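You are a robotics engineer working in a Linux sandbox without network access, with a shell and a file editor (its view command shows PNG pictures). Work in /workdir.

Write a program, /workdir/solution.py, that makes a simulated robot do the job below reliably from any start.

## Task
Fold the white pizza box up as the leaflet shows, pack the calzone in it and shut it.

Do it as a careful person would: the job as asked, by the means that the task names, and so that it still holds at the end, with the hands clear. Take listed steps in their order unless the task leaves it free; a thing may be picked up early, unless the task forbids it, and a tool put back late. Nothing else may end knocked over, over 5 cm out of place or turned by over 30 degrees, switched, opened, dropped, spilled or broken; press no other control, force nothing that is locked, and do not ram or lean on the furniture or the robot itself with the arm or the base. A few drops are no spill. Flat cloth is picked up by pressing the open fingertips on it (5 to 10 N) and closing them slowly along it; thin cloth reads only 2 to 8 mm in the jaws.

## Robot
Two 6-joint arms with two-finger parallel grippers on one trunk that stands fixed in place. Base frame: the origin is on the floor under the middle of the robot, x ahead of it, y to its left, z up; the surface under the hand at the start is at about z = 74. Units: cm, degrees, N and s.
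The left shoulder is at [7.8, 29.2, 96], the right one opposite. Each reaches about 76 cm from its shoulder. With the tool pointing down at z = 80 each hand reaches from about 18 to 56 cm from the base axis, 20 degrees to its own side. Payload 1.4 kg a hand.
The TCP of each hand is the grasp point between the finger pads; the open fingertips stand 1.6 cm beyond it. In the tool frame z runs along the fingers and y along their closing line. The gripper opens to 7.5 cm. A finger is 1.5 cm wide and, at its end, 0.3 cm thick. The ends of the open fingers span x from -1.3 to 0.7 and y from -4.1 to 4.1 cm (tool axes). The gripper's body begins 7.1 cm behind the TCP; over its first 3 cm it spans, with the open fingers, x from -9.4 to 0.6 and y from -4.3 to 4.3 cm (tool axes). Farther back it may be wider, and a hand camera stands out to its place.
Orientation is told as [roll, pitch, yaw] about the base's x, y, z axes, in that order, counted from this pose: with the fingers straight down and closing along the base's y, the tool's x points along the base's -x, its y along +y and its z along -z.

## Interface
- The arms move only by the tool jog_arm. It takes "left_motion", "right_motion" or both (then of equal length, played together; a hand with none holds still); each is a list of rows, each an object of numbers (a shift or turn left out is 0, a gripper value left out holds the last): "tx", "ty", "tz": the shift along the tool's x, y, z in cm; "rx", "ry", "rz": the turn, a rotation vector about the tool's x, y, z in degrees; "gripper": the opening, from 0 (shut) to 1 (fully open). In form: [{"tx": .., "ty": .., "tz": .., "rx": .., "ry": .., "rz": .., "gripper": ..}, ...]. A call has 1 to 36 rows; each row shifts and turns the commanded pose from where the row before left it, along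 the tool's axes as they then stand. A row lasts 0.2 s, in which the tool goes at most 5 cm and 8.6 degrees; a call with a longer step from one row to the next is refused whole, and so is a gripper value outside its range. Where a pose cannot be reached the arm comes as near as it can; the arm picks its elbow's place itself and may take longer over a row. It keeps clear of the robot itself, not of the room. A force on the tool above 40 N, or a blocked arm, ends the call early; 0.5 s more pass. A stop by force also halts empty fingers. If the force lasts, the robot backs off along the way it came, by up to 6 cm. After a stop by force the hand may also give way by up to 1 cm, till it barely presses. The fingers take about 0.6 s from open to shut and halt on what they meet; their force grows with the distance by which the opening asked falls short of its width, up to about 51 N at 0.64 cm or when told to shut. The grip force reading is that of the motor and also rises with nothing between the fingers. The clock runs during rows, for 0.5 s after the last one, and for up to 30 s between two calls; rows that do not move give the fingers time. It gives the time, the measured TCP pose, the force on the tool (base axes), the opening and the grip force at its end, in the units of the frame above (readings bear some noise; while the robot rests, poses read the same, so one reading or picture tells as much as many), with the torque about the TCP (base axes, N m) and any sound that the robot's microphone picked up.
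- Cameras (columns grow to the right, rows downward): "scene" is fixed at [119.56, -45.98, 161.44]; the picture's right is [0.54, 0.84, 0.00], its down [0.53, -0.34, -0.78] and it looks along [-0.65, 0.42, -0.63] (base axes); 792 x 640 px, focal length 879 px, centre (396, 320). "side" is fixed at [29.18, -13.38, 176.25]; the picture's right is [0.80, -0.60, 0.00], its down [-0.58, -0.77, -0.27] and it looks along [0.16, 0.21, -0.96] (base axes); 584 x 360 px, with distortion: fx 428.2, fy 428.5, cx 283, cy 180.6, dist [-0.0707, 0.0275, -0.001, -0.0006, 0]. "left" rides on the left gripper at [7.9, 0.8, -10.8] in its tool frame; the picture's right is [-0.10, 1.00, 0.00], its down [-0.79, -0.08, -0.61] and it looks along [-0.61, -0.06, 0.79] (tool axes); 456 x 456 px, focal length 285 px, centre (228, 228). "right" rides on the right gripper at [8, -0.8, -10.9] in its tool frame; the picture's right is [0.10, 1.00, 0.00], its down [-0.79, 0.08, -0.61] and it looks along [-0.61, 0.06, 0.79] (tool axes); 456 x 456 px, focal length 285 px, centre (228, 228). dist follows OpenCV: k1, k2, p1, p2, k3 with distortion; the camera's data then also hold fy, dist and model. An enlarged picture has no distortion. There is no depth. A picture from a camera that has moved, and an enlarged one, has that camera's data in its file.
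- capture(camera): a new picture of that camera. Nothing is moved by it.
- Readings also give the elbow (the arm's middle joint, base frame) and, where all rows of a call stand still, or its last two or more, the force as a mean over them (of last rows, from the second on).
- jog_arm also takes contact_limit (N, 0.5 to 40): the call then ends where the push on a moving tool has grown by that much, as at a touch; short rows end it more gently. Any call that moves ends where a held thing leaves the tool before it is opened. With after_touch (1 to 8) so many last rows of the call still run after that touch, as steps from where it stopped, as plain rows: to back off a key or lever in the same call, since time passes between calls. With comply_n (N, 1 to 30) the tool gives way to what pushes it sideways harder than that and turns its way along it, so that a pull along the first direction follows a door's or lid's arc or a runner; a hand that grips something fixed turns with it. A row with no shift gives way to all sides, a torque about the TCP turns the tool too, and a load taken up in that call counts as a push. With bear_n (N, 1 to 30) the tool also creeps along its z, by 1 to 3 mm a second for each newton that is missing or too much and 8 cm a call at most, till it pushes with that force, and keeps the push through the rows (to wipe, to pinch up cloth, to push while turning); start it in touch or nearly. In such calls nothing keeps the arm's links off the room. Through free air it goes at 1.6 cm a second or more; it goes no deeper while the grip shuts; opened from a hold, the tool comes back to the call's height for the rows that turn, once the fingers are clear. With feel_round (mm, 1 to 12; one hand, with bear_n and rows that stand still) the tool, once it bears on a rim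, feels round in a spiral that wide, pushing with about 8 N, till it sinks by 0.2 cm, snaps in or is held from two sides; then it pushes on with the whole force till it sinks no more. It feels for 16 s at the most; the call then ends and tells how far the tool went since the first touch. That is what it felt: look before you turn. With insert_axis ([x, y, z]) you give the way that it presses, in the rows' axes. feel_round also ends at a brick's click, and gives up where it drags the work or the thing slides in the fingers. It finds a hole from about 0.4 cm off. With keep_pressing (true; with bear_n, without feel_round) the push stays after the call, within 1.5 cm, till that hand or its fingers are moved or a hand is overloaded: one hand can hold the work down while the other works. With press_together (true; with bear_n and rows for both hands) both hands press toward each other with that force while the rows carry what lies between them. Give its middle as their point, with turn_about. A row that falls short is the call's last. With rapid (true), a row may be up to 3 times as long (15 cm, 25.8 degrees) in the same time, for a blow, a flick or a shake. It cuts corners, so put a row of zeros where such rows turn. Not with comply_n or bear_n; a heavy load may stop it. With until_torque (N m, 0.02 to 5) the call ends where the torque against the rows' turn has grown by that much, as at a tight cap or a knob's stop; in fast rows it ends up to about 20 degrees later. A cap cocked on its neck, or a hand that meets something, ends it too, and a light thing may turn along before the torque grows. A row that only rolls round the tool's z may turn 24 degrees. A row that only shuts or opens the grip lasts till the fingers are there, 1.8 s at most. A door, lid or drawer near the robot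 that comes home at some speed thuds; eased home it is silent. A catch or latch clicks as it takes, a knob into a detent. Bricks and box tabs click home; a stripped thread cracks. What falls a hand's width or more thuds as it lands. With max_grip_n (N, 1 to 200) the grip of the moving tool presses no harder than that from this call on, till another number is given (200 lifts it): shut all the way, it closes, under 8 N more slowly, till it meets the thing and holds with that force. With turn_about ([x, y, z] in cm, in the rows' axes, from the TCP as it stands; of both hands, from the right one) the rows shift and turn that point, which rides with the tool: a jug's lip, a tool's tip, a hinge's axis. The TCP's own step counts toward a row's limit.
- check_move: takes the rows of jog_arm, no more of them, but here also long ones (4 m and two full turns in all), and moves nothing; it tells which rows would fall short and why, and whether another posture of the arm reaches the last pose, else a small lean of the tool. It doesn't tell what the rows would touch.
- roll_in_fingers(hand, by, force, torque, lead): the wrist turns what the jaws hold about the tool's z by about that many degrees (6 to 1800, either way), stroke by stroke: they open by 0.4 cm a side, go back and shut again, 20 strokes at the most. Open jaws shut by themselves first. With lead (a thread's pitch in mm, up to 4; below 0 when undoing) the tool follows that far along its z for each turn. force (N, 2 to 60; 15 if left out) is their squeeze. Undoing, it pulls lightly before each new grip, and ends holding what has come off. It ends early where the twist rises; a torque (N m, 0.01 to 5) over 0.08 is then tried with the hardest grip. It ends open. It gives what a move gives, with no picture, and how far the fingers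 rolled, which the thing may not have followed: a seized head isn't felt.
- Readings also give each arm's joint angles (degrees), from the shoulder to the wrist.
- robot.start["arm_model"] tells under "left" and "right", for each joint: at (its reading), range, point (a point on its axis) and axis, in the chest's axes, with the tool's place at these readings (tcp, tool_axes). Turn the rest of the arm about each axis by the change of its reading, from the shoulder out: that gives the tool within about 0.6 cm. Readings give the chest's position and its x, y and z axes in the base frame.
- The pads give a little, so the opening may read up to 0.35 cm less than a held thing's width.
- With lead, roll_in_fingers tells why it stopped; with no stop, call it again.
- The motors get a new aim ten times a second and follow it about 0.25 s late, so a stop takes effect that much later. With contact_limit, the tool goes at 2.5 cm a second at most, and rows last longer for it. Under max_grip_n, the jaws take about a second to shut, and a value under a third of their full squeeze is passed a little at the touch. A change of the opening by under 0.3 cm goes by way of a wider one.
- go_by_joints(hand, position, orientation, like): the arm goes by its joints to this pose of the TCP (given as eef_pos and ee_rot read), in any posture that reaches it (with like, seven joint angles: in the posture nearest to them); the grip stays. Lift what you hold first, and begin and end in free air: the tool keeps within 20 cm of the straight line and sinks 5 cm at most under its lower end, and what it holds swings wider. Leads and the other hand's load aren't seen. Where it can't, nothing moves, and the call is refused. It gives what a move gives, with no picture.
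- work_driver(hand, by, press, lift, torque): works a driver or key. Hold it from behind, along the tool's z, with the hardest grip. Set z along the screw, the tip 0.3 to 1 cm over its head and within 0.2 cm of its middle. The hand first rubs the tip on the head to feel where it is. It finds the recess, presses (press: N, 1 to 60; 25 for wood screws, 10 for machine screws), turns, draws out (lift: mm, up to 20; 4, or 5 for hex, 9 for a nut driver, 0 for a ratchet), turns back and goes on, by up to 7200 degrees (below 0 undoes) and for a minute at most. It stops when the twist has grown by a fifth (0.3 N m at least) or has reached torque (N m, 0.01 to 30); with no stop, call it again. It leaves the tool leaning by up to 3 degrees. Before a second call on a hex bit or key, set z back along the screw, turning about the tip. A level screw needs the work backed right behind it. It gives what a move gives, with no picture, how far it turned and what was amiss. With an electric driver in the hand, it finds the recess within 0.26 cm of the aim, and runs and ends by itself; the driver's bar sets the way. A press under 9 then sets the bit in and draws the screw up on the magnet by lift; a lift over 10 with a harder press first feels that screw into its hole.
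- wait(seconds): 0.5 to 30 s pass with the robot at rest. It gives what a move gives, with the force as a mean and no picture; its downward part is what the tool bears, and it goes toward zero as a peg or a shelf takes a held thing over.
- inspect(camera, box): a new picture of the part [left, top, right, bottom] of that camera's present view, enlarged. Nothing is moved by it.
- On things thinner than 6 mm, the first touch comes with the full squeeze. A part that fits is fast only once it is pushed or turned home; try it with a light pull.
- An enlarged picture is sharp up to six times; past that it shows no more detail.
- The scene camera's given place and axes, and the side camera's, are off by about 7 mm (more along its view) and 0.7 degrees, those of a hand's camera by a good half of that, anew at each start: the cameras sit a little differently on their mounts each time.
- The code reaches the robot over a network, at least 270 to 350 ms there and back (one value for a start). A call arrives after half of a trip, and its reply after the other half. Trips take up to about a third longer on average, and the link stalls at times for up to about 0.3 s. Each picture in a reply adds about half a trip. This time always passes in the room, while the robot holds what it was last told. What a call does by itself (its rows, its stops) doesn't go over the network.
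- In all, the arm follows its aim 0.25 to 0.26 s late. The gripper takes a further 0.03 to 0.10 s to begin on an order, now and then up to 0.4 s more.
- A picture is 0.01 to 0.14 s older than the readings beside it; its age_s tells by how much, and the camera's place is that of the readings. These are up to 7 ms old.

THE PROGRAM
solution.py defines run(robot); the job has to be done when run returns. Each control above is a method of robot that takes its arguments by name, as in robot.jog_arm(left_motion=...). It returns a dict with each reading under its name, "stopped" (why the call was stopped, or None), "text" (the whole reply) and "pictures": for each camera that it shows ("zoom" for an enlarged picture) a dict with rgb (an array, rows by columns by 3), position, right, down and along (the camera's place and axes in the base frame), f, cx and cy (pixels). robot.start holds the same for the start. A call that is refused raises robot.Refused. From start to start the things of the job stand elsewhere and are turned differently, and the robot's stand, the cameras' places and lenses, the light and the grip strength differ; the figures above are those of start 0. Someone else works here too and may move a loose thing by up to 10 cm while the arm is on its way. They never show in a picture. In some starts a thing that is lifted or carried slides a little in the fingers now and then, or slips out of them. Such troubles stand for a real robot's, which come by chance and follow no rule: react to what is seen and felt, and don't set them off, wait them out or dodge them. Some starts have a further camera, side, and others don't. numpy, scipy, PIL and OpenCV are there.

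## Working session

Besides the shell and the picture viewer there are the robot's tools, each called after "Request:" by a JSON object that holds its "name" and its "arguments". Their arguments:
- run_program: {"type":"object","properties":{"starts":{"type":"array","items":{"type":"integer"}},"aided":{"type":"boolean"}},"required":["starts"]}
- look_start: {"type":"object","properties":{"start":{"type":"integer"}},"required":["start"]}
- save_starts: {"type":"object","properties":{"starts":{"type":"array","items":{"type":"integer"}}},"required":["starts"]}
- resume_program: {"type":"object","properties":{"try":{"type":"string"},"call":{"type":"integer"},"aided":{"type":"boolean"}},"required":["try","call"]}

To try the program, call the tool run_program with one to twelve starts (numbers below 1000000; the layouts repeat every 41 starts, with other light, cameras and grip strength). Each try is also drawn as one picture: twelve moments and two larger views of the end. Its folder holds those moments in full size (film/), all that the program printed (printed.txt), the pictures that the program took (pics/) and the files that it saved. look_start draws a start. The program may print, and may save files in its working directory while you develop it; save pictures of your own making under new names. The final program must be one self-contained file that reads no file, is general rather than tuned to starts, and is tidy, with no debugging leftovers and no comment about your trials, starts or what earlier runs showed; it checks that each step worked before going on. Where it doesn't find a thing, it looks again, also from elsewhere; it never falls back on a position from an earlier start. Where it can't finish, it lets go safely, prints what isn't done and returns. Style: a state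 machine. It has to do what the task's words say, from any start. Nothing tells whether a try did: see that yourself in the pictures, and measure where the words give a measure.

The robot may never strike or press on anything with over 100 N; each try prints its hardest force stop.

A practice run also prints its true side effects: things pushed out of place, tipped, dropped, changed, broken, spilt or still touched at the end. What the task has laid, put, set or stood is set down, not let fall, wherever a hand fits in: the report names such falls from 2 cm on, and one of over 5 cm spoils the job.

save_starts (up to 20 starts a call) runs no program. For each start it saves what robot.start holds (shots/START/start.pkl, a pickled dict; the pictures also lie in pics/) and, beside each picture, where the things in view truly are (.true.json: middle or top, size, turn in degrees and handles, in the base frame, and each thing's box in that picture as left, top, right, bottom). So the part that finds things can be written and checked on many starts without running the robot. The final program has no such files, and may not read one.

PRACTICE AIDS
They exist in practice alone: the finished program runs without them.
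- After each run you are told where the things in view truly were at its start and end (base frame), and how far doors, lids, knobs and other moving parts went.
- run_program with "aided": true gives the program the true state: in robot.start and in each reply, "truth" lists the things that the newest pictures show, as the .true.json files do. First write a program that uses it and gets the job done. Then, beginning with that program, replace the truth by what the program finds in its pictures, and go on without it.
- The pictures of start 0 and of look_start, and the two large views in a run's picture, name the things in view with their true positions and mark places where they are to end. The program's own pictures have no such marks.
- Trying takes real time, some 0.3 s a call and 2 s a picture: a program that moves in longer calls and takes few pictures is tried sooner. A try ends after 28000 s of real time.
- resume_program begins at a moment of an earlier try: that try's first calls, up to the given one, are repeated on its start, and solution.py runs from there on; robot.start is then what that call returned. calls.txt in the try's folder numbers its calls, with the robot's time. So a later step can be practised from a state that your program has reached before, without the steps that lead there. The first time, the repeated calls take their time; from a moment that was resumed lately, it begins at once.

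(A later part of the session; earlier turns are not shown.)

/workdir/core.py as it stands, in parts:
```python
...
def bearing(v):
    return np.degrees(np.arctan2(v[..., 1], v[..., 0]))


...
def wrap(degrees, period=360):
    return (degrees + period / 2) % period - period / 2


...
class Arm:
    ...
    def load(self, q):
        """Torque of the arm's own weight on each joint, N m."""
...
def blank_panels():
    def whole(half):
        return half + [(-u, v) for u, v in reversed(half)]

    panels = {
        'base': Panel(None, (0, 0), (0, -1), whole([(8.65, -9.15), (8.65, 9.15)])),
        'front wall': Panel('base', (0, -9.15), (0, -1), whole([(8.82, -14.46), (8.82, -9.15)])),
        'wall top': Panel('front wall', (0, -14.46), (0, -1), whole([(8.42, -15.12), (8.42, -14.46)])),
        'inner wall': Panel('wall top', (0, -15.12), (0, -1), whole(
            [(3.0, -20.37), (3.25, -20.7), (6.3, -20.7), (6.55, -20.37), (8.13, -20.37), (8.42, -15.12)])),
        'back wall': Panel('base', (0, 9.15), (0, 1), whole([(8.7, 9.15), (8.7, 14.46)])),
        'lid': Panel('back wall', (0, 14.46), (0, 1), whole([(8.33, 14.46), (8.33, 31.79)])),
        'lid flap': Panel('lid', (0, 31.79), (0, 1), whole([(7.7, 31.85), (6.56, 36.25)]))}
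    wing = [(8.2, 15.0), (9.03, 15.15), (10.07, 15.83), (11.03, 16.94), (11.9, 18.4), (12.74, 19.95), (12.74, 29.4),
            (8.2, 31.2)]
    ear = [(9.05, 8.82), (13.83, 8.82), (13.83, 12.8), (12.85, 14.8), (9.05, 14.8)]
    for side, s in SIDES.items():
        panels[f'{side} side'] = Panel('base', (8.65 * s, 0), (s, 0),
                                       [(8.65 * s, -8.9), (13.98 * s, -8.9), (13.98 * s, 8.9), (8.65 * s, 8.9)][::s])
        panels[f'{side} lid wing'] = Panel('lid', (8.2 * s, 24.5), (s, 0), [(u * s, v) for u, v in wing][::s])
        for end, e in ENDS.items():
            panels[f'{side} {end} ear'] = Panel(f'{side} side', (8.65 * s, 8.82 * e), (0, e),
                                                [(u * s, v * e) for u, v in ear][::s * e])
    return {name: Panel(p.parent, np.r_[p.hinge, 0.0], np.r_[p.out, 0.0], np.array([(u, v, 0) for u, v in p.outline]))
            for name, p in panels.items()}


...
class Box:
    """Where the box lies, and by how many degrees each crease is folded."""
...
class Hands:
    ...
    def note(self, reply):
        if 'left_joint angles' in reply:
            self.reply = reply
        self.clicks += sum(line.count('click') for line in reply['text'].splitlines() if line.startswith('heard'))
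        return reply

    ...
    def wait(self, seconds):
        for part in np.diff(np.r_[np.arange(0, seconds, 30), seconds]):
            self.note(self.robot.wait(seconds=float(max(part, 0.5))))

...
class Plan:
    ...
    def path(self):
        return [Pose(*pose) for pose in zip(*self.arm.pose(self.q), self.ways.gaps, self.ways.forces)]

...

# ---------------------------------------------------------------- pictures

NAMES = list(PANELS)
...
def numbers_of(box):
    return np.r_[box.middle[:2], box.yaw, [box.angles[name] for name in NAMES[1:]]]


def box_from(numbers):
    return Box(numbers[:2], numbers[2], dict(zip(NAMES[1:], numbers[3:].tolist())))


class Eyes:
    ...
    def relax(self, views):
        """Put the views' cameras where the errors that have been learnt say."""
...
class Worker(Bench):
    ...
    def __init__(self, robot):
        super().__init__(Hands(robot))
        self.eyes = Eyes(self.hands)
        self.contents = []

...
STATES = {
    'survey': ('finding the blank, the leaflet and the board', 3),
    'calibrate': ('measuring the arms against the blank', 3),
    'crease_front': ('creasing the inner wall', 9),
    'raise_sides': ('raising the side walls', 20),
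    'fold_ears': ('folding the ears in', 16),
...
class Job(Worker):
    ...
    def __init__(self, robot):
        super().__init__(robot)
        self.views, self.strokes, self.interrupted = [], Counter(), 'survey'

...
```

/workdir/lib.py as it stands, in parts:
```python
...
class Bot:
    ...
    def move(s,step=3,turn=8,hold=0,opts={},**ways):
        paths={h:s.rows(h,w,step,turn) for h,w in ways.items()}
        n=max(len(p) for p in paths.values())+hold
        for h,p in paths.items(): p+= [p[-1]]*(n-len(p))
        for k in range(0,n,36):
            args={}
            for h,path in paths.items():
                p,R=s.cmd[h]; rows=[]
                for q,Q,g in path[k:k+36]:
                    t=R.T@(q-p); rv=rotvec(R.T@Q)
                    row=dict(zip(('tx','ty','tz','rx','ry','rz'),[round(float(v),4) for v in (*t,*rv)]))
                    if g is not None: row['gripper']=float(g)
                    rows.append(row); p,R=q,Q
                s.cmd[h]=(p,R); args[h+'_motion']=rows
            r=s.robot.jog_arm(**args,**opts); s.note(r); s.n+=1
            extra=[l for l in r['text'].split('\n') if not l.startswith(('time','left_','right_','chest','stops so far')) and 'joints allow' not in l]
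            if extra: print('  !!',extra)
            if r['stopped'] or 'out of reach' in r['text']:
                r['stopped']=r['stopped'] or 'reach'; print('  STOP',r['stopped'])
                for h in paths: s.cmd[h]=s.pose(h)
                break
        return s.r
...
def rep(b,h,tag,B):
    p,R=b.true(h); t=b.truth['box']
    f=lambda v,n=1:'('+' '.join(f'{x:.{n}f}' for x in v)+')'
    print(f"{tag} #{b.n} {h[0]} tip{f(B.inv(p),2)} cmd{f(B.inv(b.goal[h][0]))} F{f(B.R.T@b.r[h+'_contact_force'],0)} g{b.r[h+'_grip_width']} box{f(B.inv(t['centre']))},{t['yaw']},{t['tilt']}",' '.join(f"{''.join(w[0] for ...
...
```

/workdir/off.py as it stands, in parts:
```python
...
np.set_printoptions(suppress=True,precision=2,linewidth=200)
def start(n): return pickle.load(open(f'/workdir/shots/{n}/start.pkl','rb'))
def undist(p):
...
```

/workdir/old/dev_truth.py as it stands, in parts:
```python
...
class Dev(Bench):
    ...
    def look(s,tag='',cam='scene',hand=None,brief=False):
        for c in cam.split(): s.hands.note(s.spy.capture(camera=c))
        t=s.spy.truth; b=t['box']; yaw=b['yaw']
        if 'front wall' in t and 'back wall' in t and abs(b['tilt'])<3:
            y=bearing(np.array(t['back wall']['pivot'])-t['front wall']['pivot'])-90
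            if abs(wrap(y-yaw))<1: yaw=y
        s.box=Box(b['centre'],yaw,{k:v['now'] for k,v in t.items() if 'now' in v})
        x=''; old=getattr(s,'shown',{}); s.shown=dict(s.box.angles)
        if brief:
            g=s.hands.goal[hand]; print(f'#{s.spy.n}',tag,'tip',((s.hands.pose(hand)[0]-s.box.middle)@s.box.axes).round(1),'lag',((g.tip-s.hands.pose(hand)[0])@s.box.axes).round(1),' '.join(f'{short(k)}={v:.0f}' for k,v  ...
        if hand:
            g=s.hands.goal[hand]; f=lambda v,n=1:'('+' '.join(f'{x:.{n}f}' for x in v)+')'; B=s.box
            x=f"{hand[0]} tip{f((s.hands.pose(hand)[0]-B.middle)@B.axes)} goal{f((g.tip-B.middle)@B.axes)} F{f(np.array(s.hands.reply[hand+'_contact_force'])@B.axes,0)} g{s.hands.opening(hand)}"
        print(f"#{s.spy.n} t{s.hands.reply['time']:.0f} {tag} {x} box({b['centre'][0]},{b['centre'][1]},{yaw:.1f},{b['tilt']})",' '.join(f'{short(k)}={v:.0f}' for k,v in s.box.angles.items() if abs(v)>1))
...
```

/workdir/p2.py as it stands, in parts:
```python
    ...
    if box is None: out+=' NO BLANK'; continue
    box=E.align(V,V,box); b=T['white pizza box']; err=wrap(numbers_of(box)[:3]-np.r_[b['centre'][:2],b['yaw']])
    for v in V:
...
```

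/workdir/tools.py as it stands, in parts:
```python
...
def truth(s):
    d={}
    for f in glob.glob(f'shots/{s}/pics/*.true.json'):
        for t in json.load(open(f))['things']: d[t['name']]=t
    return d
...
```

```bash
cd /workdir; df -h /workdir | tail -1; du -sh runs; cat > dev.py <<'EOF'
import os
os.environ['OMP_NUM_THREADS']=os.environ['OPENBLAS_NUM_THREADS']='1'
import builtins, pickle, time, traceback, glob
from core import *
import core
cv2.setNumThreads(1)
np.set_printoptions(suppress=True,precision=2,linewidth=200)
def print(*a):
    with open('log.txt','a') as f: builtins.print(*a,file=f)
core.print=print
def short(k): return ''.join(w[0] for w in k.split())
def vec(v,n=1): return '('+' '.join(f'{x:.{n}f}' for x in v)+')'
class Spy:
    def __init__(s,robot): s.r=robot; s.start=robot.start; s.Refused=robot.Refused; s.truth={}; s.n=0; s.pics=0; s.take(robot.start)
    def take(s,r):
        for t in r.get('truth') or []: s.truth[t['name'].replace('white pizza box ','').replace('white pizza ','')]=t
    def __getattr__(s,k):
        if k.startswith('__'): raise AttributeError(k)
        def f(**a):
            r=getattr(s.r,k)(**a); s.n+=1; s.take(r); s.pics+=len(r.get('pictures') or {})
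            extra=[l[:200] for l in r['text'].split('\n') if l and not l.startswith(('time','left_','right_','chest','stops so far')) and 'joints allow' not in l]
            if extra and k in('jog_arm','wait'): print('  !!',s.n,extra)
            return r
        return f
class Stop(Exception): pass
class Dev(Job):
    FIX=False; STOP=None; LIMIT=3400
    def __init__(s,robot,start=None):
        s.spy=Spy(robot)
        if start: s.spy.start=start
        else: pickle.dump({k:({c:{**p,'rgb':np.zeros(p['rgb'].shape[:2]+(0,),np.uint8)} for c,p in v.items()} if k=='pictures' else v) for k,v in robot.start.items()},open('start.pkl','wb'))
        super().__init__(s.spy); s.gauge=np.zeros(3); s.taken=[]; s.t0=time.process_time(); s.shown={}
        view_of=s.eyes.view_of
        def noted(camera,picture,blocks):
            v=view_of(camera,picture,blocks); s.taken.append(dict(camera=camera,pic=s.spy.pics,reply={k:x for k,x in s.hands.reply.items() if k.endswith(('angles','width'))},blocks=blocks)); return v
        s.eyes.view_of=noted
        for name in STATES: setattr(s,name,s.wrapped(name,getattr(s,name)))
    KEEP=('box','leaflet','board','edge','strokes','contents','gauge','interrupted')
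    def wrapped(s,name,f):
        def g():
            if name!='recover' and s.edge is not None:
                s.dump('state',dict(call=s.spy.n,state=name,errors=s.eyes.errors,aim=s.hands.aim,goal=s.hands.goal,**{k:getattr(s,k) for k in s.KEEP}))
            if name==s.STOP or s.hands.reply['time']>s.LIMIT: raise Stop
            if (name,s.spy.n)!=getattr(s,'last',None): print(f"#{s.spy.n} t{s.hands.reply['time']:.0f} cpu{time.process_time()-s.t0:.0f} {name.upper()}")
            r=f()
            if name in('survey','calibrate') and s.box is not None:
                t=s.true(); print('  ',r,'box',vec(numbers_of(s.box)[:3]),'leaf',s.leaflet,'board',s.board,'edge',s.edge and (round(bearing(s.edge[0])),round(s.edge[1],1)))
                s.dump('views',dict(kind=name,taken=s.taken,true=t and numbers_of(t))); s.taken=[]
                if t and name=='calibrate':
                    s.gauge=numbers_of(s.box)[:3]-numbers_of(t)[:3]; print('   gauge',s.gauge)
                if name=='calibrate':
                    for c,e in s.eyes.errors.items(): print('   ',c,vec(e))
            return r
        return g
    def dump(s,file,x):
        with open(file+'.pkl','ab') as f: pickle.dump(x,f)
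    def true(s):
        t=s.spy.truth
        if 'box' not in t: return None
        b=t['box']; yaw=b['yaw']
        if 'front wall' in t and 'back wall' in t and abs(b['tilt'])<3:
            y=bearing(np.array(t['back wall']['pivot'])-t['front wall']['pivot'])-90
            if abs(wrap(y-yaw))<1: yaw=y
        return Box(b['centre'],yaw,{k:v['now'] for k,v in t.items() if 'now' in v})
    def report(s,kind,expected,loose,extra=''):
        t=s.true(); n=len(s.taken)
        s.dump('views',dict(kind=kind,call=s.spy.n,taken=s.taken,expected=numbers_of(expected),loose=loose,got=numbers_of(s.box),true=t and numbers_of(t),gauge=s.gauge,errors=s.eyes.errors)); s.taken=[]
        A=(t or s.box).angles; line=f'   {kind} {n}v'; bad=False
        if t:
            d=numbers_of(s.box)-numbers_of(t); d[:3]-=s.gauge; d[2]=wrap(d[2]); e=dict(zip(NAMES[1:],d[3:])); e['inner wall']+=e.pop('wall top')
            bad=np.abs(d[:2]).max()>1 or abs(d[2])>3 or max(map(abs,e.values()))>10
            line+=f' err{vec(d[:3])}'*bool(np.abs(d[:2]).max()>.25 or abs(d[2])>.8)+''.join(f' E{short(k)}{v:+.0f}' for k,v in e.items() if abs(v)>3.5)+' BAD'*bool(bad)+f" tilt{s.spy.truth['box']['tilt']}"*(s.spy.truth['box']['tilt']>1)
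        if kind=='look':
            line+=f' box{vec(numbers_of(s.box)[:3])} '+' '.join(f'{short(k)}={v:.0f}' for k,v in A.items() if abs(v-s.shown.get(k,0))>2.5 or k in loose); s.shown={k:v if abs(v-s.shown.get(k,0))>2.5 or k in loose else s.shown.get(k,0) for k,v in A.items()}
        print(line+extra)
        if bad and s.FIX: s.box=box_from(numbers_of(t)+np.r_[s.gauge,np.zeros(14)])
    def look(s,expected,loose=()):
        try: super().look(expected,loose)
        finally: s.report('look',expected,loose)
    def aim(s,plan,ways):
        was=s.box; path=None
        try: path=super().aim(plan,ways); return path
        finally: s.report('aim',was,(),f' {plan.hand[0]} c{plan.cost:.1f} z{vec(plan.path[1].axes[:,2]@was.axes)}'+(f' d{vec(path[1].tip-plan.path[1].tip)}' if path else ''))
    def better_place(s,rate):
        t=time.process_time(); r=super().better_place(rate)
        if r: print(f"   {['slide','carry'][len(r[1])==1]} to {vec(numbers_of(r[0])[:3])} {time.process_time()-t:.0f}s")
        return r
    def see_calzone(s,views,near,span):
        c=super().see_calzone(views,near,span); t=s.spy.truth.get('calzone')
        s.dump('views',dict(kind='calzone',call=s.spy.n,taken=s.taken,near=near,span=span,true=t,errors=s.eyes.errors)); s.taken=[]
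        print('   calzone',c and vec(np.r_[c.foot,c.yaw]),t and (t['centre'],t['yaw'])); return c
    def go(s,state='survey'):
        try: s.run(state)
        except Stop: print('STOPPED')
        except Exception: print(traceback.format_exc())
        print(f"END t{s.hands.reply['time']:.0f} cpu{time.process_time()-s.t0:.0f} calls {s.spy.n} pics {s.spy.pics}")
def records(file):
    with open(file,'rb') as f:
        while True:
            try: yield pickle.load(f)
            except EOFError: return
def resumed(robot,folder,call,cls=Dev):
    folder=glob.glob(f'/workdir/runs/{folder}*')[0]; st=pickle.load(open(folder+'/start.pkl','rb')); pickle.dump(st,open('start.pkl','wb'))
    r=[r for r in records(folder+'/state.pkl') if r['call']==call][0]
    s=cls(robot,st); s.spy.n=call; s.hands.note(robot.start if 'left_joint angles' in robot.start else s.spy.wait(seconds=.5))
    for k in s.KEEP: setattr(s,k,r[k])
    s.eyes.errors=r['errors']; s.eyes.relax([]); s.hands.aim=r['aim']; s.hands.goal=r['goal']
    return s,r['state']
EOF
cat > solution.py <<'EOF'
import sys; sys.path.insert(0,'/workdir')
from dev import *
def run(robot):
    d=Dev(robot); d.STOP='raise_sides'; d.go()
EOF
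cat > lg <<'EOF'
#!/bin/bash
for d in $(ls -d /workdir/runs/* | tail -${1:-1}); do echo == $(basename $d); cut -c1-${2:-200} $d/log.txt; done; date
EOF
cat mockA.txt mockB.txt
```

```text
/dev/vda        252G  2.4G   79G   3% /
800M	runs
0 cpu 7 sim 332 calls 128 iw:3 ls:0 ls:1 rs:0 rs:1 rbe:4 rfe:5 lfe:5 <folding the ears in: there is no place for the box where the arms reach it> <folding the ears in: there is no place for the box where the arms reach it> <folding the ears in: there is no place for the box where the arms reach it>
```

Request:
{"name": "run_program", "arguments": {"starts": [41,45,53], "aided": true}}

```text
start 41: the program ran to its end; ended at 313 s after 153 calls; force stops 2, the hardest at 40 N; side effects: none; picture: runs/071_start41/film.png
truly, at the start (base frame, cm): white pizza box middle [35.4, 15.1, 74.1], turned 70.0 degrees; calzone middle [58.7, -9.1, 76.7], turned -80.0 degrees; white pizza box inside top [35.2, 15.1, 74.3], turned 70.0 degrees; white pizza box left side middle [31.5, 4.5, 74.1], turned to 0.0 degrees (shut 90.0, open 0.0); white pizza box left front ear middle [42.5, 0.4, 74.1], turned to -0.0 degrees (shut 90.0, open 0.0); white pizza box right side middle [39.3, 25.7, 74.1], turned to 0.0 degrees (shut 90.0, open 0.0); white pizza box right back ear middle [28.2, 29.7, 74.1], turned to 0.0 degrees (shut 90.0, open 0.0); white pizza box back wall middle [24.3, 19.1, 74.1], turned to -0.0 degrees (shut 90.0, open 0.0); white pizza box left back ear middle [20.5, 8.5, 74.1], turned to 0.0 degrees (shut 90.0, open 0.0); pizza box leaflet middle [56.5, 37.6, 87.3], turned -55.0 degrees; white pizza box right front ear middle [50.3, 21.6, 74.1], turned to -0.0 degrees (shut 90.0, open 0.0); white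 pizza box right lid wing middle [16.9, 32.8, 74.1], turned to 0.0 degrees (shut 90.0, open 0.0); white pizza box front wall middle [46.5, 11.0, 74.1], turned to -0.0 degrees (shut 90.0, open 0.0); white pizza box lid middle [13.7, 23.0, 74.1], turned to 0.0 degrees (shut 90.0, open 0.0); white pizza box wall top middle [49.3, 10.0, 74.1], turned to -0.0 degrees (shut 90.0, open 0.0); white pizza box inner wall middle [52.1, 9.0, 74.1], turned to -0.0 degrees (shut 90.0, open 0.0)
truly, at the end (base frame, cm): white pizza box middle [33.8, 12.3, 74.2], turned 68.0 degrees; calzone middle [58.9, -9.9, 76.7], turned -78.0 degrees; white pizza box inside top [33.6, 12.3, 74.3], turned 68.0 degrees; white pizza box inner wall middle [50.2, 5.7, 74.9], turned to 16.7 degrees (shut 90.0, open 0.0); white pizza box wall top middle [47.5, 6.7, 74.2], turned to -0.9 degrees (shut 90.0, open 0.0); white pizza box front wall middle [44.8, 7.9, 74.2], turned to -0.0 degrees (shut 90.0, open 0.0); white pizza box left front ear middle [40.5, -2.6, 74.2], turned to 0.1 degrees (shut 90.0, open 0.0); white pizza box right front ear middle [48.9, 18.4, 74.2], turned to 0.1 degrees (shut 90.0, open 0.0); white pizza box left side middle [29.6, 1.8, 74.2], turned to 0.2 degrees (shut 90.0, open 0.0); white pizza box right side middle [38.0, 22.8, 74.2], turned to 0.1 degrees (shut 90.0, open 0.0); serving board middle [58.9, -10.1, 74.6], turned -167.0 degrees; white pizza box back wall middle [22.8, 16.7, 74.1], turned to 0.0 degrees (shut 90.0, open 0.0); white pizza box left back ear middle [18.7, 6.2, 74.2], turned to 0.1 degrees (shut 90.0, open 0.0); white pizza box right back ear middle [27.1, 27.1, 74.2], turned to 0.1 degrees (shut 90.0, open 0.0); pizza box leaflet middle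 [56.5, 37.6, 87.3], turned -55.0 degrees; white pizza box right lid wing middle [15.8, 30.6, 74.2], turned to 0.0 degrees (shut 90.0, open 0.0)
truly, parts that move: white pizza box left side turns from 90 (shut) to 0 (open) degrees: 0 at the start, 0 to 0.2 on the way, 0.2 at the end; white pizza box left front ear turns from 90 (shut) to 0 (open) degrees: -0 at the start, -0 to 0.1 on the way, 0.1 at the end; white pizza box right side turns from 90 (shut) to 0 (open) degrees: 0 at the start, 0 to 0.1 on the way, 0.1 at the end; white pizza box right back ear turns from 90 (shut) to 0 (open) degrees: 0 at the start, 0 to 0.1 on the way, 0.1 at the end; white pizza box back wall turns from 90 (shut) to 0 (open) degrees: -0 at the start, -0 to -0 on the way, 0 at the end; white pizza box left back ear turns from 90 (shut) to 0 (open) degrees: 0 at the start, 0 to 0.1 on the way, 0.1 at the end; white pizza box right front ear turns from 90 (shut) to 0 (open) degrees: -0 at the start, -0 to 0.1 on the way, 0.1 at the end; white pizza box right lid wing turns from 90 (shut) to 0 (open) degrees: 0 at the start, 0 to 0 on the way, 0 at the end

start 45: the program ran to its end; ended at 189 s after 73 calls; force stops 0; side effects: none; picture: runs/071_start45/film.png
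truly, at the start (base frame, cm): white pizza box middle [49.2, 16.6, 74.1], turned -13.0 degrees; calzone middle [53.8, -17.3, 76.7], turned -132.0 degrees; white pizza box inside top [49.3, 16.8, 74.3], turned -13.0 degrees; white pizza box left side middle [38.2, 19.2, 74.1], turned to -0.0 degrees (shut 90.0, open 0.0); white pizza box left back ear middle [40.9, 30.6, 74.1], turned to 0.0 degrees (shut 90.0, open 0.0); white pizza box left front ear middle [35.5, 7.7, 74.1], turned to -0.0 degrees (shut 90.0, open 0.0); white pizza box back wall middle [51.9, 28.1, 74.1], turned to -0.0 degrees (shut 90.0, open 0.0); white pizza box front wall middle [46.5, 5.1, 74.1], turned to -0.0 degrees (shut 90.0, open 0.0); white pizza box left lid wing middle [44.5, 41.8, 74.1], turned to 0.0 degrees (shut 90.0, open 0.0); white pizza box wall top middle [45.9, 2.2, 74.1], turned to -0.0 degrees (shut 90.0, open 0.0); white pizza box inner wall middle [45.2, -0.7, 74.1], turned to -0.0 degrees (shut 90.0, open 0.0); white pizza box lid middle [54.5, 39.1, 74.1], turned to 0.0 degrees (shut 90.0, open 0.0); white pizza box right side middle [60.2, 14.0, 74.1], turned to 0.0 degrees (shut 90.0, open 0.0); white pizza box right back ear middle [62.9, 25.5, 74.1], turned to 0.0 degrees (shut 90.0, open 0.0); white pizza box right front ear middle [57.6, 2.6, 74.1], turned to -0.0 degrees (shut 90.0, open 0.0); white pizza box right lid wing middle [64.6, 37.1, 74.1], turned to 0.0 degrees (shut 90.0, open 0.0)
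truly, at the end (base frame, cm): white pizza box middle [49.1, 16.6, 74.2], turned -13.0 degrees; calzone middle [53.8, -17.3, 76.7], turned -132.0 degrees; white pizza box inside top [49.1, 16.7, 74.3], turned -13.0 degrees; white pizza box inner wall middle [45.0, -0.4, 75.4], turned to 28.1 degrees (shut 90.0, open 0.0); white pizza box wall top middle [45.6, 2.1, 74.2], turned to 0.1 degrees (shut 90.0, open 0.0); white pizza box front wall middle [46.3, 5.1, 74.2], turned to -0.0 degrees (shut 90.0, open 0.0); white pizza box left front ear middle [35.4, 7.7, 74.2], turned to 0.0 degrees (shut 90.0, open 0.0); white pizza box left side middle [38.0, 19.2, 74.2], turned to 0.0 degrees (shut 90.0, open 0.0); white pizza box right front ear middle [57.3, 2.5, 74.2], turned to 0.0 degrees (shut 90.0, open 0.0); serving board middle [53.7, -17.3, 74.6], turned 138.0 degrees; white pizza box right side middle [60.1, 14.0, 74.2], turned to 0.0 degrees (shut 90.0, open 0.0); white pizza box back wall middle [51.8, 28.1, 74.2], turned to -0.0 degrees (shut 90.0, open 0.0); white pizza box left back ear middle [40.8, 30.6, 74.2], turned to 0.1 degrees (shut 90.0, open 0.0); white pizza box right back ear middle [62.8, 25.4, 74.2], turned to 0.0 degrees (shut 90.0, open 0.0); white pizza box lid middle [54.4, 39.1, 74.1], turned to 0.0 degrees (shut 90.0, open 0.0); white pizza box left lid wing middle [44.5, 41.8, 74.2], turned to 0.0 degrees (shut 90.0, open 0.0)
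truly, parts that move: white pizza box left side turns from 90 (shut) to 0 (open) degrees: -0 at the start, -0 to -0 on the way, 0 at the end; white pizza box left back ear turns from 90 (shut) to 0 (open) degrees: 0 at the start, 0 to 0.1 on the way, 0.1 at the end; white pizza box left front ear turns from 90 (shut) to 0 (open) degrees: -0 at the start, -0 to -0 on the way, 0 at the end; white pizza box back wall turns from 90 (shut) to 0 (open) degrees: -0 at the start, -0 to -0 on the way, -0 at the end; white pizza box front wall turns from 90 (shut) to 0 (open) degrees: -0 at the start, -0.2 to -0 on the way, -0 at the end; white pizza box left lid wing turns from 90 (shut) to 0 (open) degrees: 0 at the start, 0 to 0 on the way, 0 at the end; white pizza box wall top turns from 90 (shut) to 0 (open) degrees: -0 at the start, -0 to 4.5 on the way, 0.1 at the end; white pizza box inner wall turns from 90 (shut) to 0 (open) degrees: -0 at the start, -0 to 61.5 on the way, 28.1 at the end

start 53: the program ran to its end; ended at 141 s after 59 calls; force stops 0; side effects: none; picture: runs/071_start53/film.png
truly, at the start (base frame, cm): white pizza box middle [33.7, 8.3, 74.1], turned 21.0 degrees; calzone middle [60.5, -4.8, 76.7], turned -93.0 degrees; white pizza box inside top [33.7, 8.4, 74.3], turned 21.0 degrees; white pizza box back wall middle [29.5, 19.3, 74.1], turned to -0.0 degrees (shut 90.0, open 0.0); white pizza box right back ear middle [40.1, 23.3, 74.1], turned to 0.0 degrees (shut 90.0, open 0.0); white pizza box right side middle [44.3, 12.3, 74.1], turned to 0.0 degrees (shut 90.0, open 0.0); white pizza box left front ear middle [27.3, -6.7, 74.1], turned to -0.0 degrees (shut 90.0, open 0.0); white pizza box inner wall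 middle [40.0, -8.3, 74.1], turned to -0.0 degrees (shut 90.0, open 0.0); white pizza box wall top middle [39.0, -5.6, 74.1], turned to -0.0 degrees (shut 90.0, open 0.0); white pizza box front wall middle [37.9, -2.8, 74.1], turned to -0.0 degrees (shut 90.0, open 0.0); white pizza box lid middle [25.5, 29.9, 74.1], turned to 0.0 degrees (shut 90.0, open 0.0); white pizza box right lid wing middle [35.0, 33.9, 74.1], turned to 0.0 degrees (shut 90.0, open 0.0); white pizza box left back ear middle [19.0, 15.3, 74.1], turned to 0.0 degrees (shut 90.0, open 0.0); white pizza box left side middle [23.1, 4.3, 74.1], turned to -0.0 degrees (shut 90.0, open 0.0); pizza box leaflet middle [54.4, 37.8, 87.3], turned -47.0 degrees; white pizza box right front ear middle [48.4, 1.3, 74.1], turned to -0.0 degrees (shut 90.0, open 0.0)
truly, at the end (base frame, cm): white pizza box middle [33.9, 7.6, 74.2], turned 21.0 degrees; calzone middle [60.5, -4.8, 76.7], turned -93.0 degrees; white pizza box inside top [33.8, 7.7, 74.3], turned 21.0 degrees; white pizza box inner wall middle [40.1, -8.7, 75.4], turned to 27.7 degrees (shut 90.0, open 0.0); white pizza box wall top middle [39.1, -6.3, 74.1], turned to 0.0 degrees (shut 90.0, open 0.0); white pizza box front wall middle [38.1, -3.5, 74.2], turned to -0.0 degrees (shut 90.0, open 0.0); white pizza box left front ear middle [27.5, -7.4, 74.2], turned to 0.1 degrees (shut 90.0, open 0.0); white pizza box right front ear middle [48.6, 0.6, 74.2], turned to 0.0 degrees (shut 90.0, open 0.0); serving board middle [60.4, -4.8, 74.6], turned 177.0 degrees; white pizza box left side middle [23.3, 3.6, 74.2], turned to 0.0 degrees (shut 90.0, open 0.0); white pizza box right side middle [44.5, 11.6, 74.2], turned to 0.0 degrees (shut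 90.0, open 0.0); white pizza box back wall middle [29.7, 18.6, 74.2], turned to -0.0 degrees (shut 90.0, open 0.0); white pizza box left back ear middle [19.1, 14.6, 74.2], turned to 0.0 degrees (shut 90.0, open 0.0); white pizza box right back ear middle [40.3, 22.6, 74.2], turned to 0.0 degrees (shut 90.0, open 0.0); white pizza box lid middle [25.7, 29.2, 74.1], turned to 0.0 degrees (shut 90.0, open 0.0); white pizza box right lid wing middle [35.1, 33.2, 74.2], turned to 0.0 degrees (shut 90.0, open 0.0)
truly, parts that move: white pizza box back wall turns from 90 (shut) to 0 (open) degrees: -0 at the start, -0 to -0 on the way, -0 at the end; white pizza box right back ear turns from 90 (shut) to 0 (open) degrees: 0 at the start, 0 to 0 on the way, 0 at the end; white pizza box right side turns from 90 (shut) to 0 (open) degrees: 0 at the start, 0 to 0 on the way, 0 at the end; white pizza box left front ear turns from 90 (shut) to 0 (open) degrees: -0 at the start, -0 to 0.1 on the way, 0.1 at the end; white pizza box inner wall turns from 90 (shut) to 0 (open) degrees: -0 at the start, -0 to 61.4 on the way, 27.7 at the end; white pizza box wall top turns from 90 (shut) to 0 (open) degrees: -0 at the start, -0 to 7 on the way, 0 at the end; white pizza box front wall turns from 90 (shut) to 0 (open) degrees: -0 at the start, -0.1 to -0 on the way, -0 at the end; white pizza box lid turns from 90 (shut) to 0 (open) degrees: 0 at the start, 0 to 0 on the way, 0 at the end
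```

```bash
cd /workdir; ./lg 3; cat mockA.txt mockB.txt
```

```text
== 071_start41
#0 t0 cpu0 SURVEY
   calibrate box (35.0 15.7 70.9) leaf [ 55.9   38.45 -54.39] board [ 58.    -7.7  -78.75] edge None
#8 t7 cpu1 CALIBRATE
   crease_front box (35.0 16.1 72.2) leaf [ 55.45  39.35 -52.7 ] board [ 58.45  -6.8  101.25] edge (48, np.float64(14.9))
   gauge [-0.36  1.03  2.29]
    scene (0.5 -0.2 0.9 0.6 1.0 0.4)
    side (-0.2 0.0 0.3 -0.1 0.0 -0.1)
    left (0.1 0.0 0.2 -0.1 -0.4 0.3 3.0 -0.2 0.6 1.5 2.1 1.9 0.0 -0.0 -0.0 0.4 0.1 -0.0)
    right (-0.7 -0.1 -0.0 -0.1 0.1 -0.1 1.4 -2.0 3.1 -5.9 -1.2 0.6 0.0 0.1 -0.2 -0.1 0.2 -0.0)
#40 t100 cpu9 CREASE_FRONT
   aim 3v r c3.2 z(0.6 0.0 -0.8) d(0.0 -0.0 0.0)
  !! 47 ['stopped in row 15 (right hand): the arm was blocked (hand on something outside); the commanded pose is now the measured one']
Trouble while creasing the inner wall: the right hand was stopped: stopped in row 15 (right hand): the arm was blocked (hand on something outside); the commanded pose is now the measured one
#47 t122 cpu10 RECOVER
   look 4v box(35.4 15.7 71.7) 
#52 t126 cpu10 CREASE_FRONT
   aim 3v r c3.5 z(0.6 0.0 -0.8) d(0.1 -0.1 0.0)
  !! 59 ['stopped in row 15 (right hand): the arm was blocked (hand on something outside); the commanded pose is now the measured one']
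Trouble while creasing the inner wall: the right hand was stopped: stopped in row 15 (right hand): the arm was blocked (hand on something outside); the commanded pose is now the measured one
#59 t146 cpu10 RECOVER
   look 4v box(35.4 15.5 71.5) 
#64 t149 cpu10 CREASE_FRONT
   aim 3v r c3.9 z(0.6 0.0 -0.8) d(0.2 0.0 0.1)
  !! 71 ['stopped in row 15 (right hand): the arm was blocked (hand on something outside); the commanded pose is now the measured one']
Trouble while creasing the inner wall: the right hand was stopped: stopped in row 15 (right hand): the arm was blocked (hand on something outside); the commanded pose is now the measured one
#71 t169 cpu11 RECOVER
   look 4v box(35.4 15.4 71.4) 
#76 t173 cpu11 CREASE_FRONT
   aim 3v r c3.8 z(0.6 0.0 -0.8) d(0.3 0.0 0.1)
  !! 83 ['stopped in row 15 (right hand): the arm was blocked (hand on something outside); the commanded pose is now the measured one']
Trouble while creasing the inner wall: the right hand was stopped: stopped in row 15 (right hand): the arm was blocked (hand on something outside); the commanded pose is now the measured one
#83 t192 cpu11 RECOVER
   look 4v box(35.6 15.1 71.6) 
#88 t196 cpu11 CREASE_FRONT
   aim 3v r c4.9 z(0.6 0.0 -0.8) d(0.0 -0.2 -0.1)
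  !! 95 ['stopped in row 12 (right hand): the force on the tool passed its limit at 40 N (the readings are from after the stop); the commanded pose is now the measured one']
Trouble while creasing the inner wall: the right hand was stopped: stopped in row 12 (right hand): the force on the tool passed its limit at 40 N (the readings are from after the stop); the commanded 
#95 t214 cpu11 RECOVER
   look 4v box(35.5 15.2 71.7) 
#100 t217 cpu11 CREASE_FRONT
   aim 3v r c6.0 z(0.6 0.0 -0.8) d(0.2 0.0 0.1)
  !! 106 ['stopped in row 5 (right hand): the force on the tool passed its limit at 40 N (the readings are from after the stop); the commanded pose is now the measured one']
Trouble while creasing the inner wall: the right hand was stopped: stopped in row 5 (right hand): the force on the tool passed its limit at 40 N (the readings are from after the stop); the commanded p
#106 t227 cpu12 RECOVER
   look 4v box(35.6 15.2 71.8) 
#111 t230 cpu12 CREASE_FRONT
   aim 3v r c4.1 z(0.6 0.0 -0.8) d(0.0 0.1 0.1)
  !! 118 ['stopped in row 15 (right hand): the arm was blocked (hand on something outside); the commanded pose is now the measured one']
Trouble while creasing the inner wall: the right hand was stopped: stopped in row 15 (right hand): the arm was blocked (hand on something outside); the commanded pose is now the measured one
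#118 t249 cpu12 RECOVER
   look 4v box(35.7 14.9 71.5) 
#123 t252 cpu12 CREASE_FRONT
   slide to (29.7 11.9 55.5) 1s
   aim 3v l c0.0 z(0.0 0.0 -1.0) d(0.1 -0.1 0.0)
  !! 134 ['stopped in row 2 (right hand): the arm was blocked (hand on something outside); the commanded pose is now the measured one']
Trouble while creasing the inner wall: a hand was stopped: stopped in row 2 (right hand): the arm was blocked (hand on something outside); the commanded pose is now the measured one
#134 t277 cpu14 RECOVER
   look 4v box(33.5 13.3 70.3) 
#140 t283 cpu14 CREASE_FRONT
   aim 3v r c4.5 z(0.6 0.0 -0.8) d(0.3 0.1 0.2)
  !! 148 ['stopped in row 15 (right hand): the arm was blocked (hand on something outside); the commanded pose is now the measured one']
Trouble while creasing the inner wall: the right hand was stopped: stopped in row 15 (right hand): the arm was blocked (hand on something outside); the commanded pose is now the measured one
#148 t308 cpu14 RECOVER
   look 4v Eiw-11 BAD box(33.6 13.2 70.3) iw=17
Not done: creasing the inner wall; raising the side walls; folding the ears in; raising the front wall; rolling the inner wall in and latching it; folding the flap of the lid; folding the wings of the
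END t311 cpu14 calls 153 pics 84
== 071_start45
#0 t0 cpu0 SURVEY
   calibrate box (49.0 17.1 -12.9) leaf [ 88.75  29.45 -96.78] board [ 53.05 -16.7   48.75] edge None
#8 t7 cpu1 CALIBRATE
   crease_front box (48.9 17.1 -12.7) leaf [ 88.75  29.45 -96.78] board [ 53.05 -16.7   48.75] edge (1, np.float64(35.5))
   gauge [-0.28  0.51  0.61]
    scene (-0.3 0.4 0.7 -0.4 -0.4 -0.5)
    side (-0.2 0.0 0.4 -0.3 -0.2 0.1)
    left (-0.1 -0.1 -0.1 0.3 0.5 -0.1 0.9 -0.6 0.9 0.7 1.3 1.0 0.0 0.0 -0.1 0.4 0.2 -0.0)
    right (0.1 -0.2 0.2 0.1 -0.4 -0.2 -0.1 -0.6 -0.1 -1.0 -1.5 2.3 0.0 0.1 0.2 0.5 -0.1 0.0)
#41 t102 cpu10 CREASE_FRONT
   aim 1v l c0.5 z(0.2 0.1 -1.0) d(0.0 -0.2 0.1)
   look 7v box(48.8 17.0 -12.8) iw=16
#58 t149 cpu12 CREASE_FRONT
   aim 1v l c0.5 z(0.2 0.1 -1.0) d(0.1 -0.0 0.0)
   look 6v box(48.7 17.0 -12.9) iw=28
#73 t188 cpu13 CREASE_FRONT
STOPPED
END t188 cpu13 calls 73 pics 37
== 071_start53
#0 t0 cpu0 SURVEY
   calibrate box (33.4 8.5 20.9) leaf [ 54.1   38.   -45.91] board [ 59.35  -4.55 -91.88] edge None
#8 t7 cpu1 CALIBRATE
  !! 21 ["left hand out of reach, approached as far as the arm can: row 26 (row 26: the arm would meet the robot's body; short by 0.3 cm and 4.0 degrees)"]
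  !! 22 ["left hand out of reach, approached as far as the arm can: row 36 (row 36: the arm would meet the robot's body; short by 0.7 cm and 5.0 degrees)"]
   crease_front box (33.6 8.5 21.4) leaf [ 54.1   38.45 -45.91] board [59.8  -4.1  88.12] edge (42, np.float64(16.2))
   gauge [-0.14  0.19  0.63]
    scene (0.2 0.7 0.9 0.9 0.1 1.1)
    side (0.4 -0.1 0.3 0.5 0.3 -0.4)
    left (0.0 -0.1 0.1 -0.4 -0.5 0.4 0.4 -0.0 0.3 0.7 -0.7 -1.3 0.0 0.0 -0.0 0.5 -0.3 0.0)
    right (-0.2 0.3 -0.0 -0.4 -0.1 0.3 1.3 -0.7 0.9 -2.0 1.5 -1.2 0.0 0.1 -0.1 0.5 0.1 0.0)
#39 t94 cpu9 CREASE_FRONT
   aim 1v r c0.2 z(0.2 0.1 -1.0) d(-0.1 -0.1 -0.0)
   look 4v box(33.6 8.2 21.5) iw=16
#49 t118 cpu9 CREASE_FRONT
   aim 1v err(-0.2 0.3 0.2) r c0.2 z(0.2 0.1 -1.0) d(-0.0 0.2 0.0)
   look 4v box(33.7 7.8 21.5) iw=28
#59 t139 cpu10 CREASE_FRONT
STOPPED
END t139 cpu10 calls 59 pics 30
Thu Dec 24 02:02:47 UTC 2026
0 cpu 7 sim 332 calls 128 iw:3 ls:0 ls:1 rs:0 rs:1 rbe:4 rfe:5 lfe:5 <folding the ears in: there is no place for the box where the arms reach it> <folding the ears in: there is no place for the box where the arms reach it> <folding the ears in: there is no place for the box where the arms reach it>
2 cpu 59 sim 911 calls 389 iw:0 ls:0 [S 41,2,24 5s] ls:1 [C 38,2,24 0s] rs:1 rs:2 lfe:1 rbe:2 [C 38,-4,8 11s] rfe:2 [C 38,-4,0 16s] lbe:2 fw:0 fw:0 lf:0 lf:1 llw:1 [C 47,-13,8 16s] llw:1 [C 47,-13,24 1s] rlw:0 rlw:2 bw:0 l:2 l:2 <DONE>
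4 cpu 160 sim 1006 calls 423 iw:1 [S 46,23,-45 3s] ls:1 ls:2 rs:4 rs:2 rfe:2 lbe:3 [C 49,23,-37 41s] lfe:3 [C 43,14,11 7s] rbe:2 fw:1 fw:1 lf:0 [C 46,8,19 17s] lf:2 [C 61,11,35 4s] llw:1 llw:2 [C 61,11,51 1s] rlw:0 rlw:3 [C 55,8,59 24s] bw:1 [C 52,5,91 15s] [C 49,5,139 37s] l:3 l:3 <DONE>
6 cpu 35 sim 375 calls 148 [S 34,10,59 3s] iw:1 ls:0 ls:1 rs:0 rs:1 lfe:2 rbe:3 rfe:3 [C 46,10,75 9s] <folding the ears in: no clear way for the right arm> [C 46,10,75 9s] <folding the ears in: no clear way for the right arm> [C 46,10,75 9s] <folding the ears in: no clear way for the right arm>
8 cpu 44 sim 926 calls 389 iw:0 [S 35,5,32 1s] ls:0 ls:2 rs:0 rs:1 lfe:1 rbe:2 [C 35,-4,8 5s] rfe:2 [C 32,-4,-16 7s] lbe:1 fw:1 fw:1 lf:0 [C 35,-7,0 3s] lf:1 [C 38,-7,0 1s] llw:1 [C 41,-7,-16 15s] llw:1 [C 35,-7,8 1s] rlw:1 rlw:1 bw:0 l:2 l:2 <DONE>
10 cpu 3 sim 185 calls 67 iw:3 ls:1 ls:1 rs:0 rs:2 <folding the ears in: there is no place for the box where the arms reach it> <folding the ears in: there is no place for the box where the arms reach it> <folding the ears in: there is no place for the box where the arms reach it>
12 cpu 33 sim 605 calls 257 iw:0 ls:4 [S 34,8,37 13s] ls:2 rs:0 rs:1 lfe:1 rbe:2 [C 31,5,5 3s] rfe:2 [C 40,-1,13 2s] lbe:4 fw:0 fw:1 lf:0 lf:1 llw:2 <folding the wings of the lid: there is no place for the box where the arms reach it> <folding the wings of the lid: there is no place for the box where the arms reach it> <folding the wings of the lid: there is no place for the box where the arms reach it>
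14 cpu 68 sim 797 calls 335 iw:1 [S 42,1,45 1s] ls:0 ls:1 rs:1 rs:1 lfe:2 rbe:2 [C 48,-5,13 32s] lbe:2 [C 39,-5,5 5s] rfe:2 fw:0 fw:1 lf:0 lf:1 llw:1 [C 45,-11,-3 9s] llw:1 [C 45,-11,21 1s] rlw:1 rlw:1 bw:0 <packing the calzone: there is no place for the box where the arms reach it> <packing the calzone: there is no place for the box where the arms reach it> <packing the calzone: there is no place for the box where the arms reach it>
1 cpu 92 sim 385 calls 161 [S 35,13,51 3s] iw:1 [S 35,16,51 1s] ls:0 ls:1 rs:0 rs:1 lfe:2 rbe:3 rfe:4 [C 47,13,91 27s] <folding the ears in: no clear way for the right arm> [C 47,13,91 27s] <folding the ears in: no clear way for the right arm> [C 41,10,11 28s] <folding the ears in: no clear way for the right arm>
3 cpu 6 sim 20 calls 7 iw:1 <raising the side walls: there is no place for the box where the arms reach it> <raising the side walls: there is no place for the box where the arms reach it> <raising the side walls: there is no place for the box where the arms reach it>
5 cpu 33 sim 641 calls 267 iw:0 [S 32,7,46 1s] ls:1 ls:1 rs:0 [C 35,1,46 1s] rs:1 lfe:1 rbe:2 [C 32,-2,22 4s] rfe:3 [C 41,-14,14 7s] lbe:3 fw:1 fw:1 lf:1 lf:1 llw:1 <folding the wings of the lid: there is no place for the box where the arms reach it> <folding the wings of the lid: there is no place for the box where the arms reach it> <folding the wings of the lid: there is no place for the box where the arms reach it>
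7 cpu 77 sim 370 calls 149 [S 34,10,58 2s] iw:1 ls:0 ls:1 rs:0 rs:1 lfe:2 rbe:3 rfe:4 [C 46,10,90 22s] <folding the ears in: no clear way for the right arm> [C 46,10,90 24s] <folding the ears in: no clear way for the right arm> [C 46,10,90 23s] <folding the ears in: no clear way for the right arm>
9 cpu 163 sim 1017 calls 418 iw:4 ls:2 ls:1 [C 48,15,47 2s] rs:1 rs:2 rbe:4 lbe:4 [C 45,18,23 8s] lfe:2 [C 42,18,-17 13s] rfe:2 fw:1 fw:1 [C 42,18,-9 1s] lf:0 [C 42,6,7 20s] lf:2 [C 42,15,-17 4s] llw:2 [C 42,-0,-17 52s] llw:2 [C 45,18,31 1s] rlw:3 [C 57,9,63 7s] rlw:1 bw:3 [C 48,9,23 45s] l:2 l:2 <DONE>
11 cpu 75 sim 926 calls 399 iw:0 [S 43,19,-41 2s] ls:1 ls:1 rs:3 rs:1 lbe:2 rfe:2 [C 46,13,-1 48s] lfe:2 [C 43,13,15 10s] rbe:2 fw:1 fw:1 lf:0 lf:3 [C 58,7,31 4s] llw:1 llw:1 [C 52,7,39 1s] rlw:0 rlw:2 bw:1 l:3 l:3 <DONE>
```

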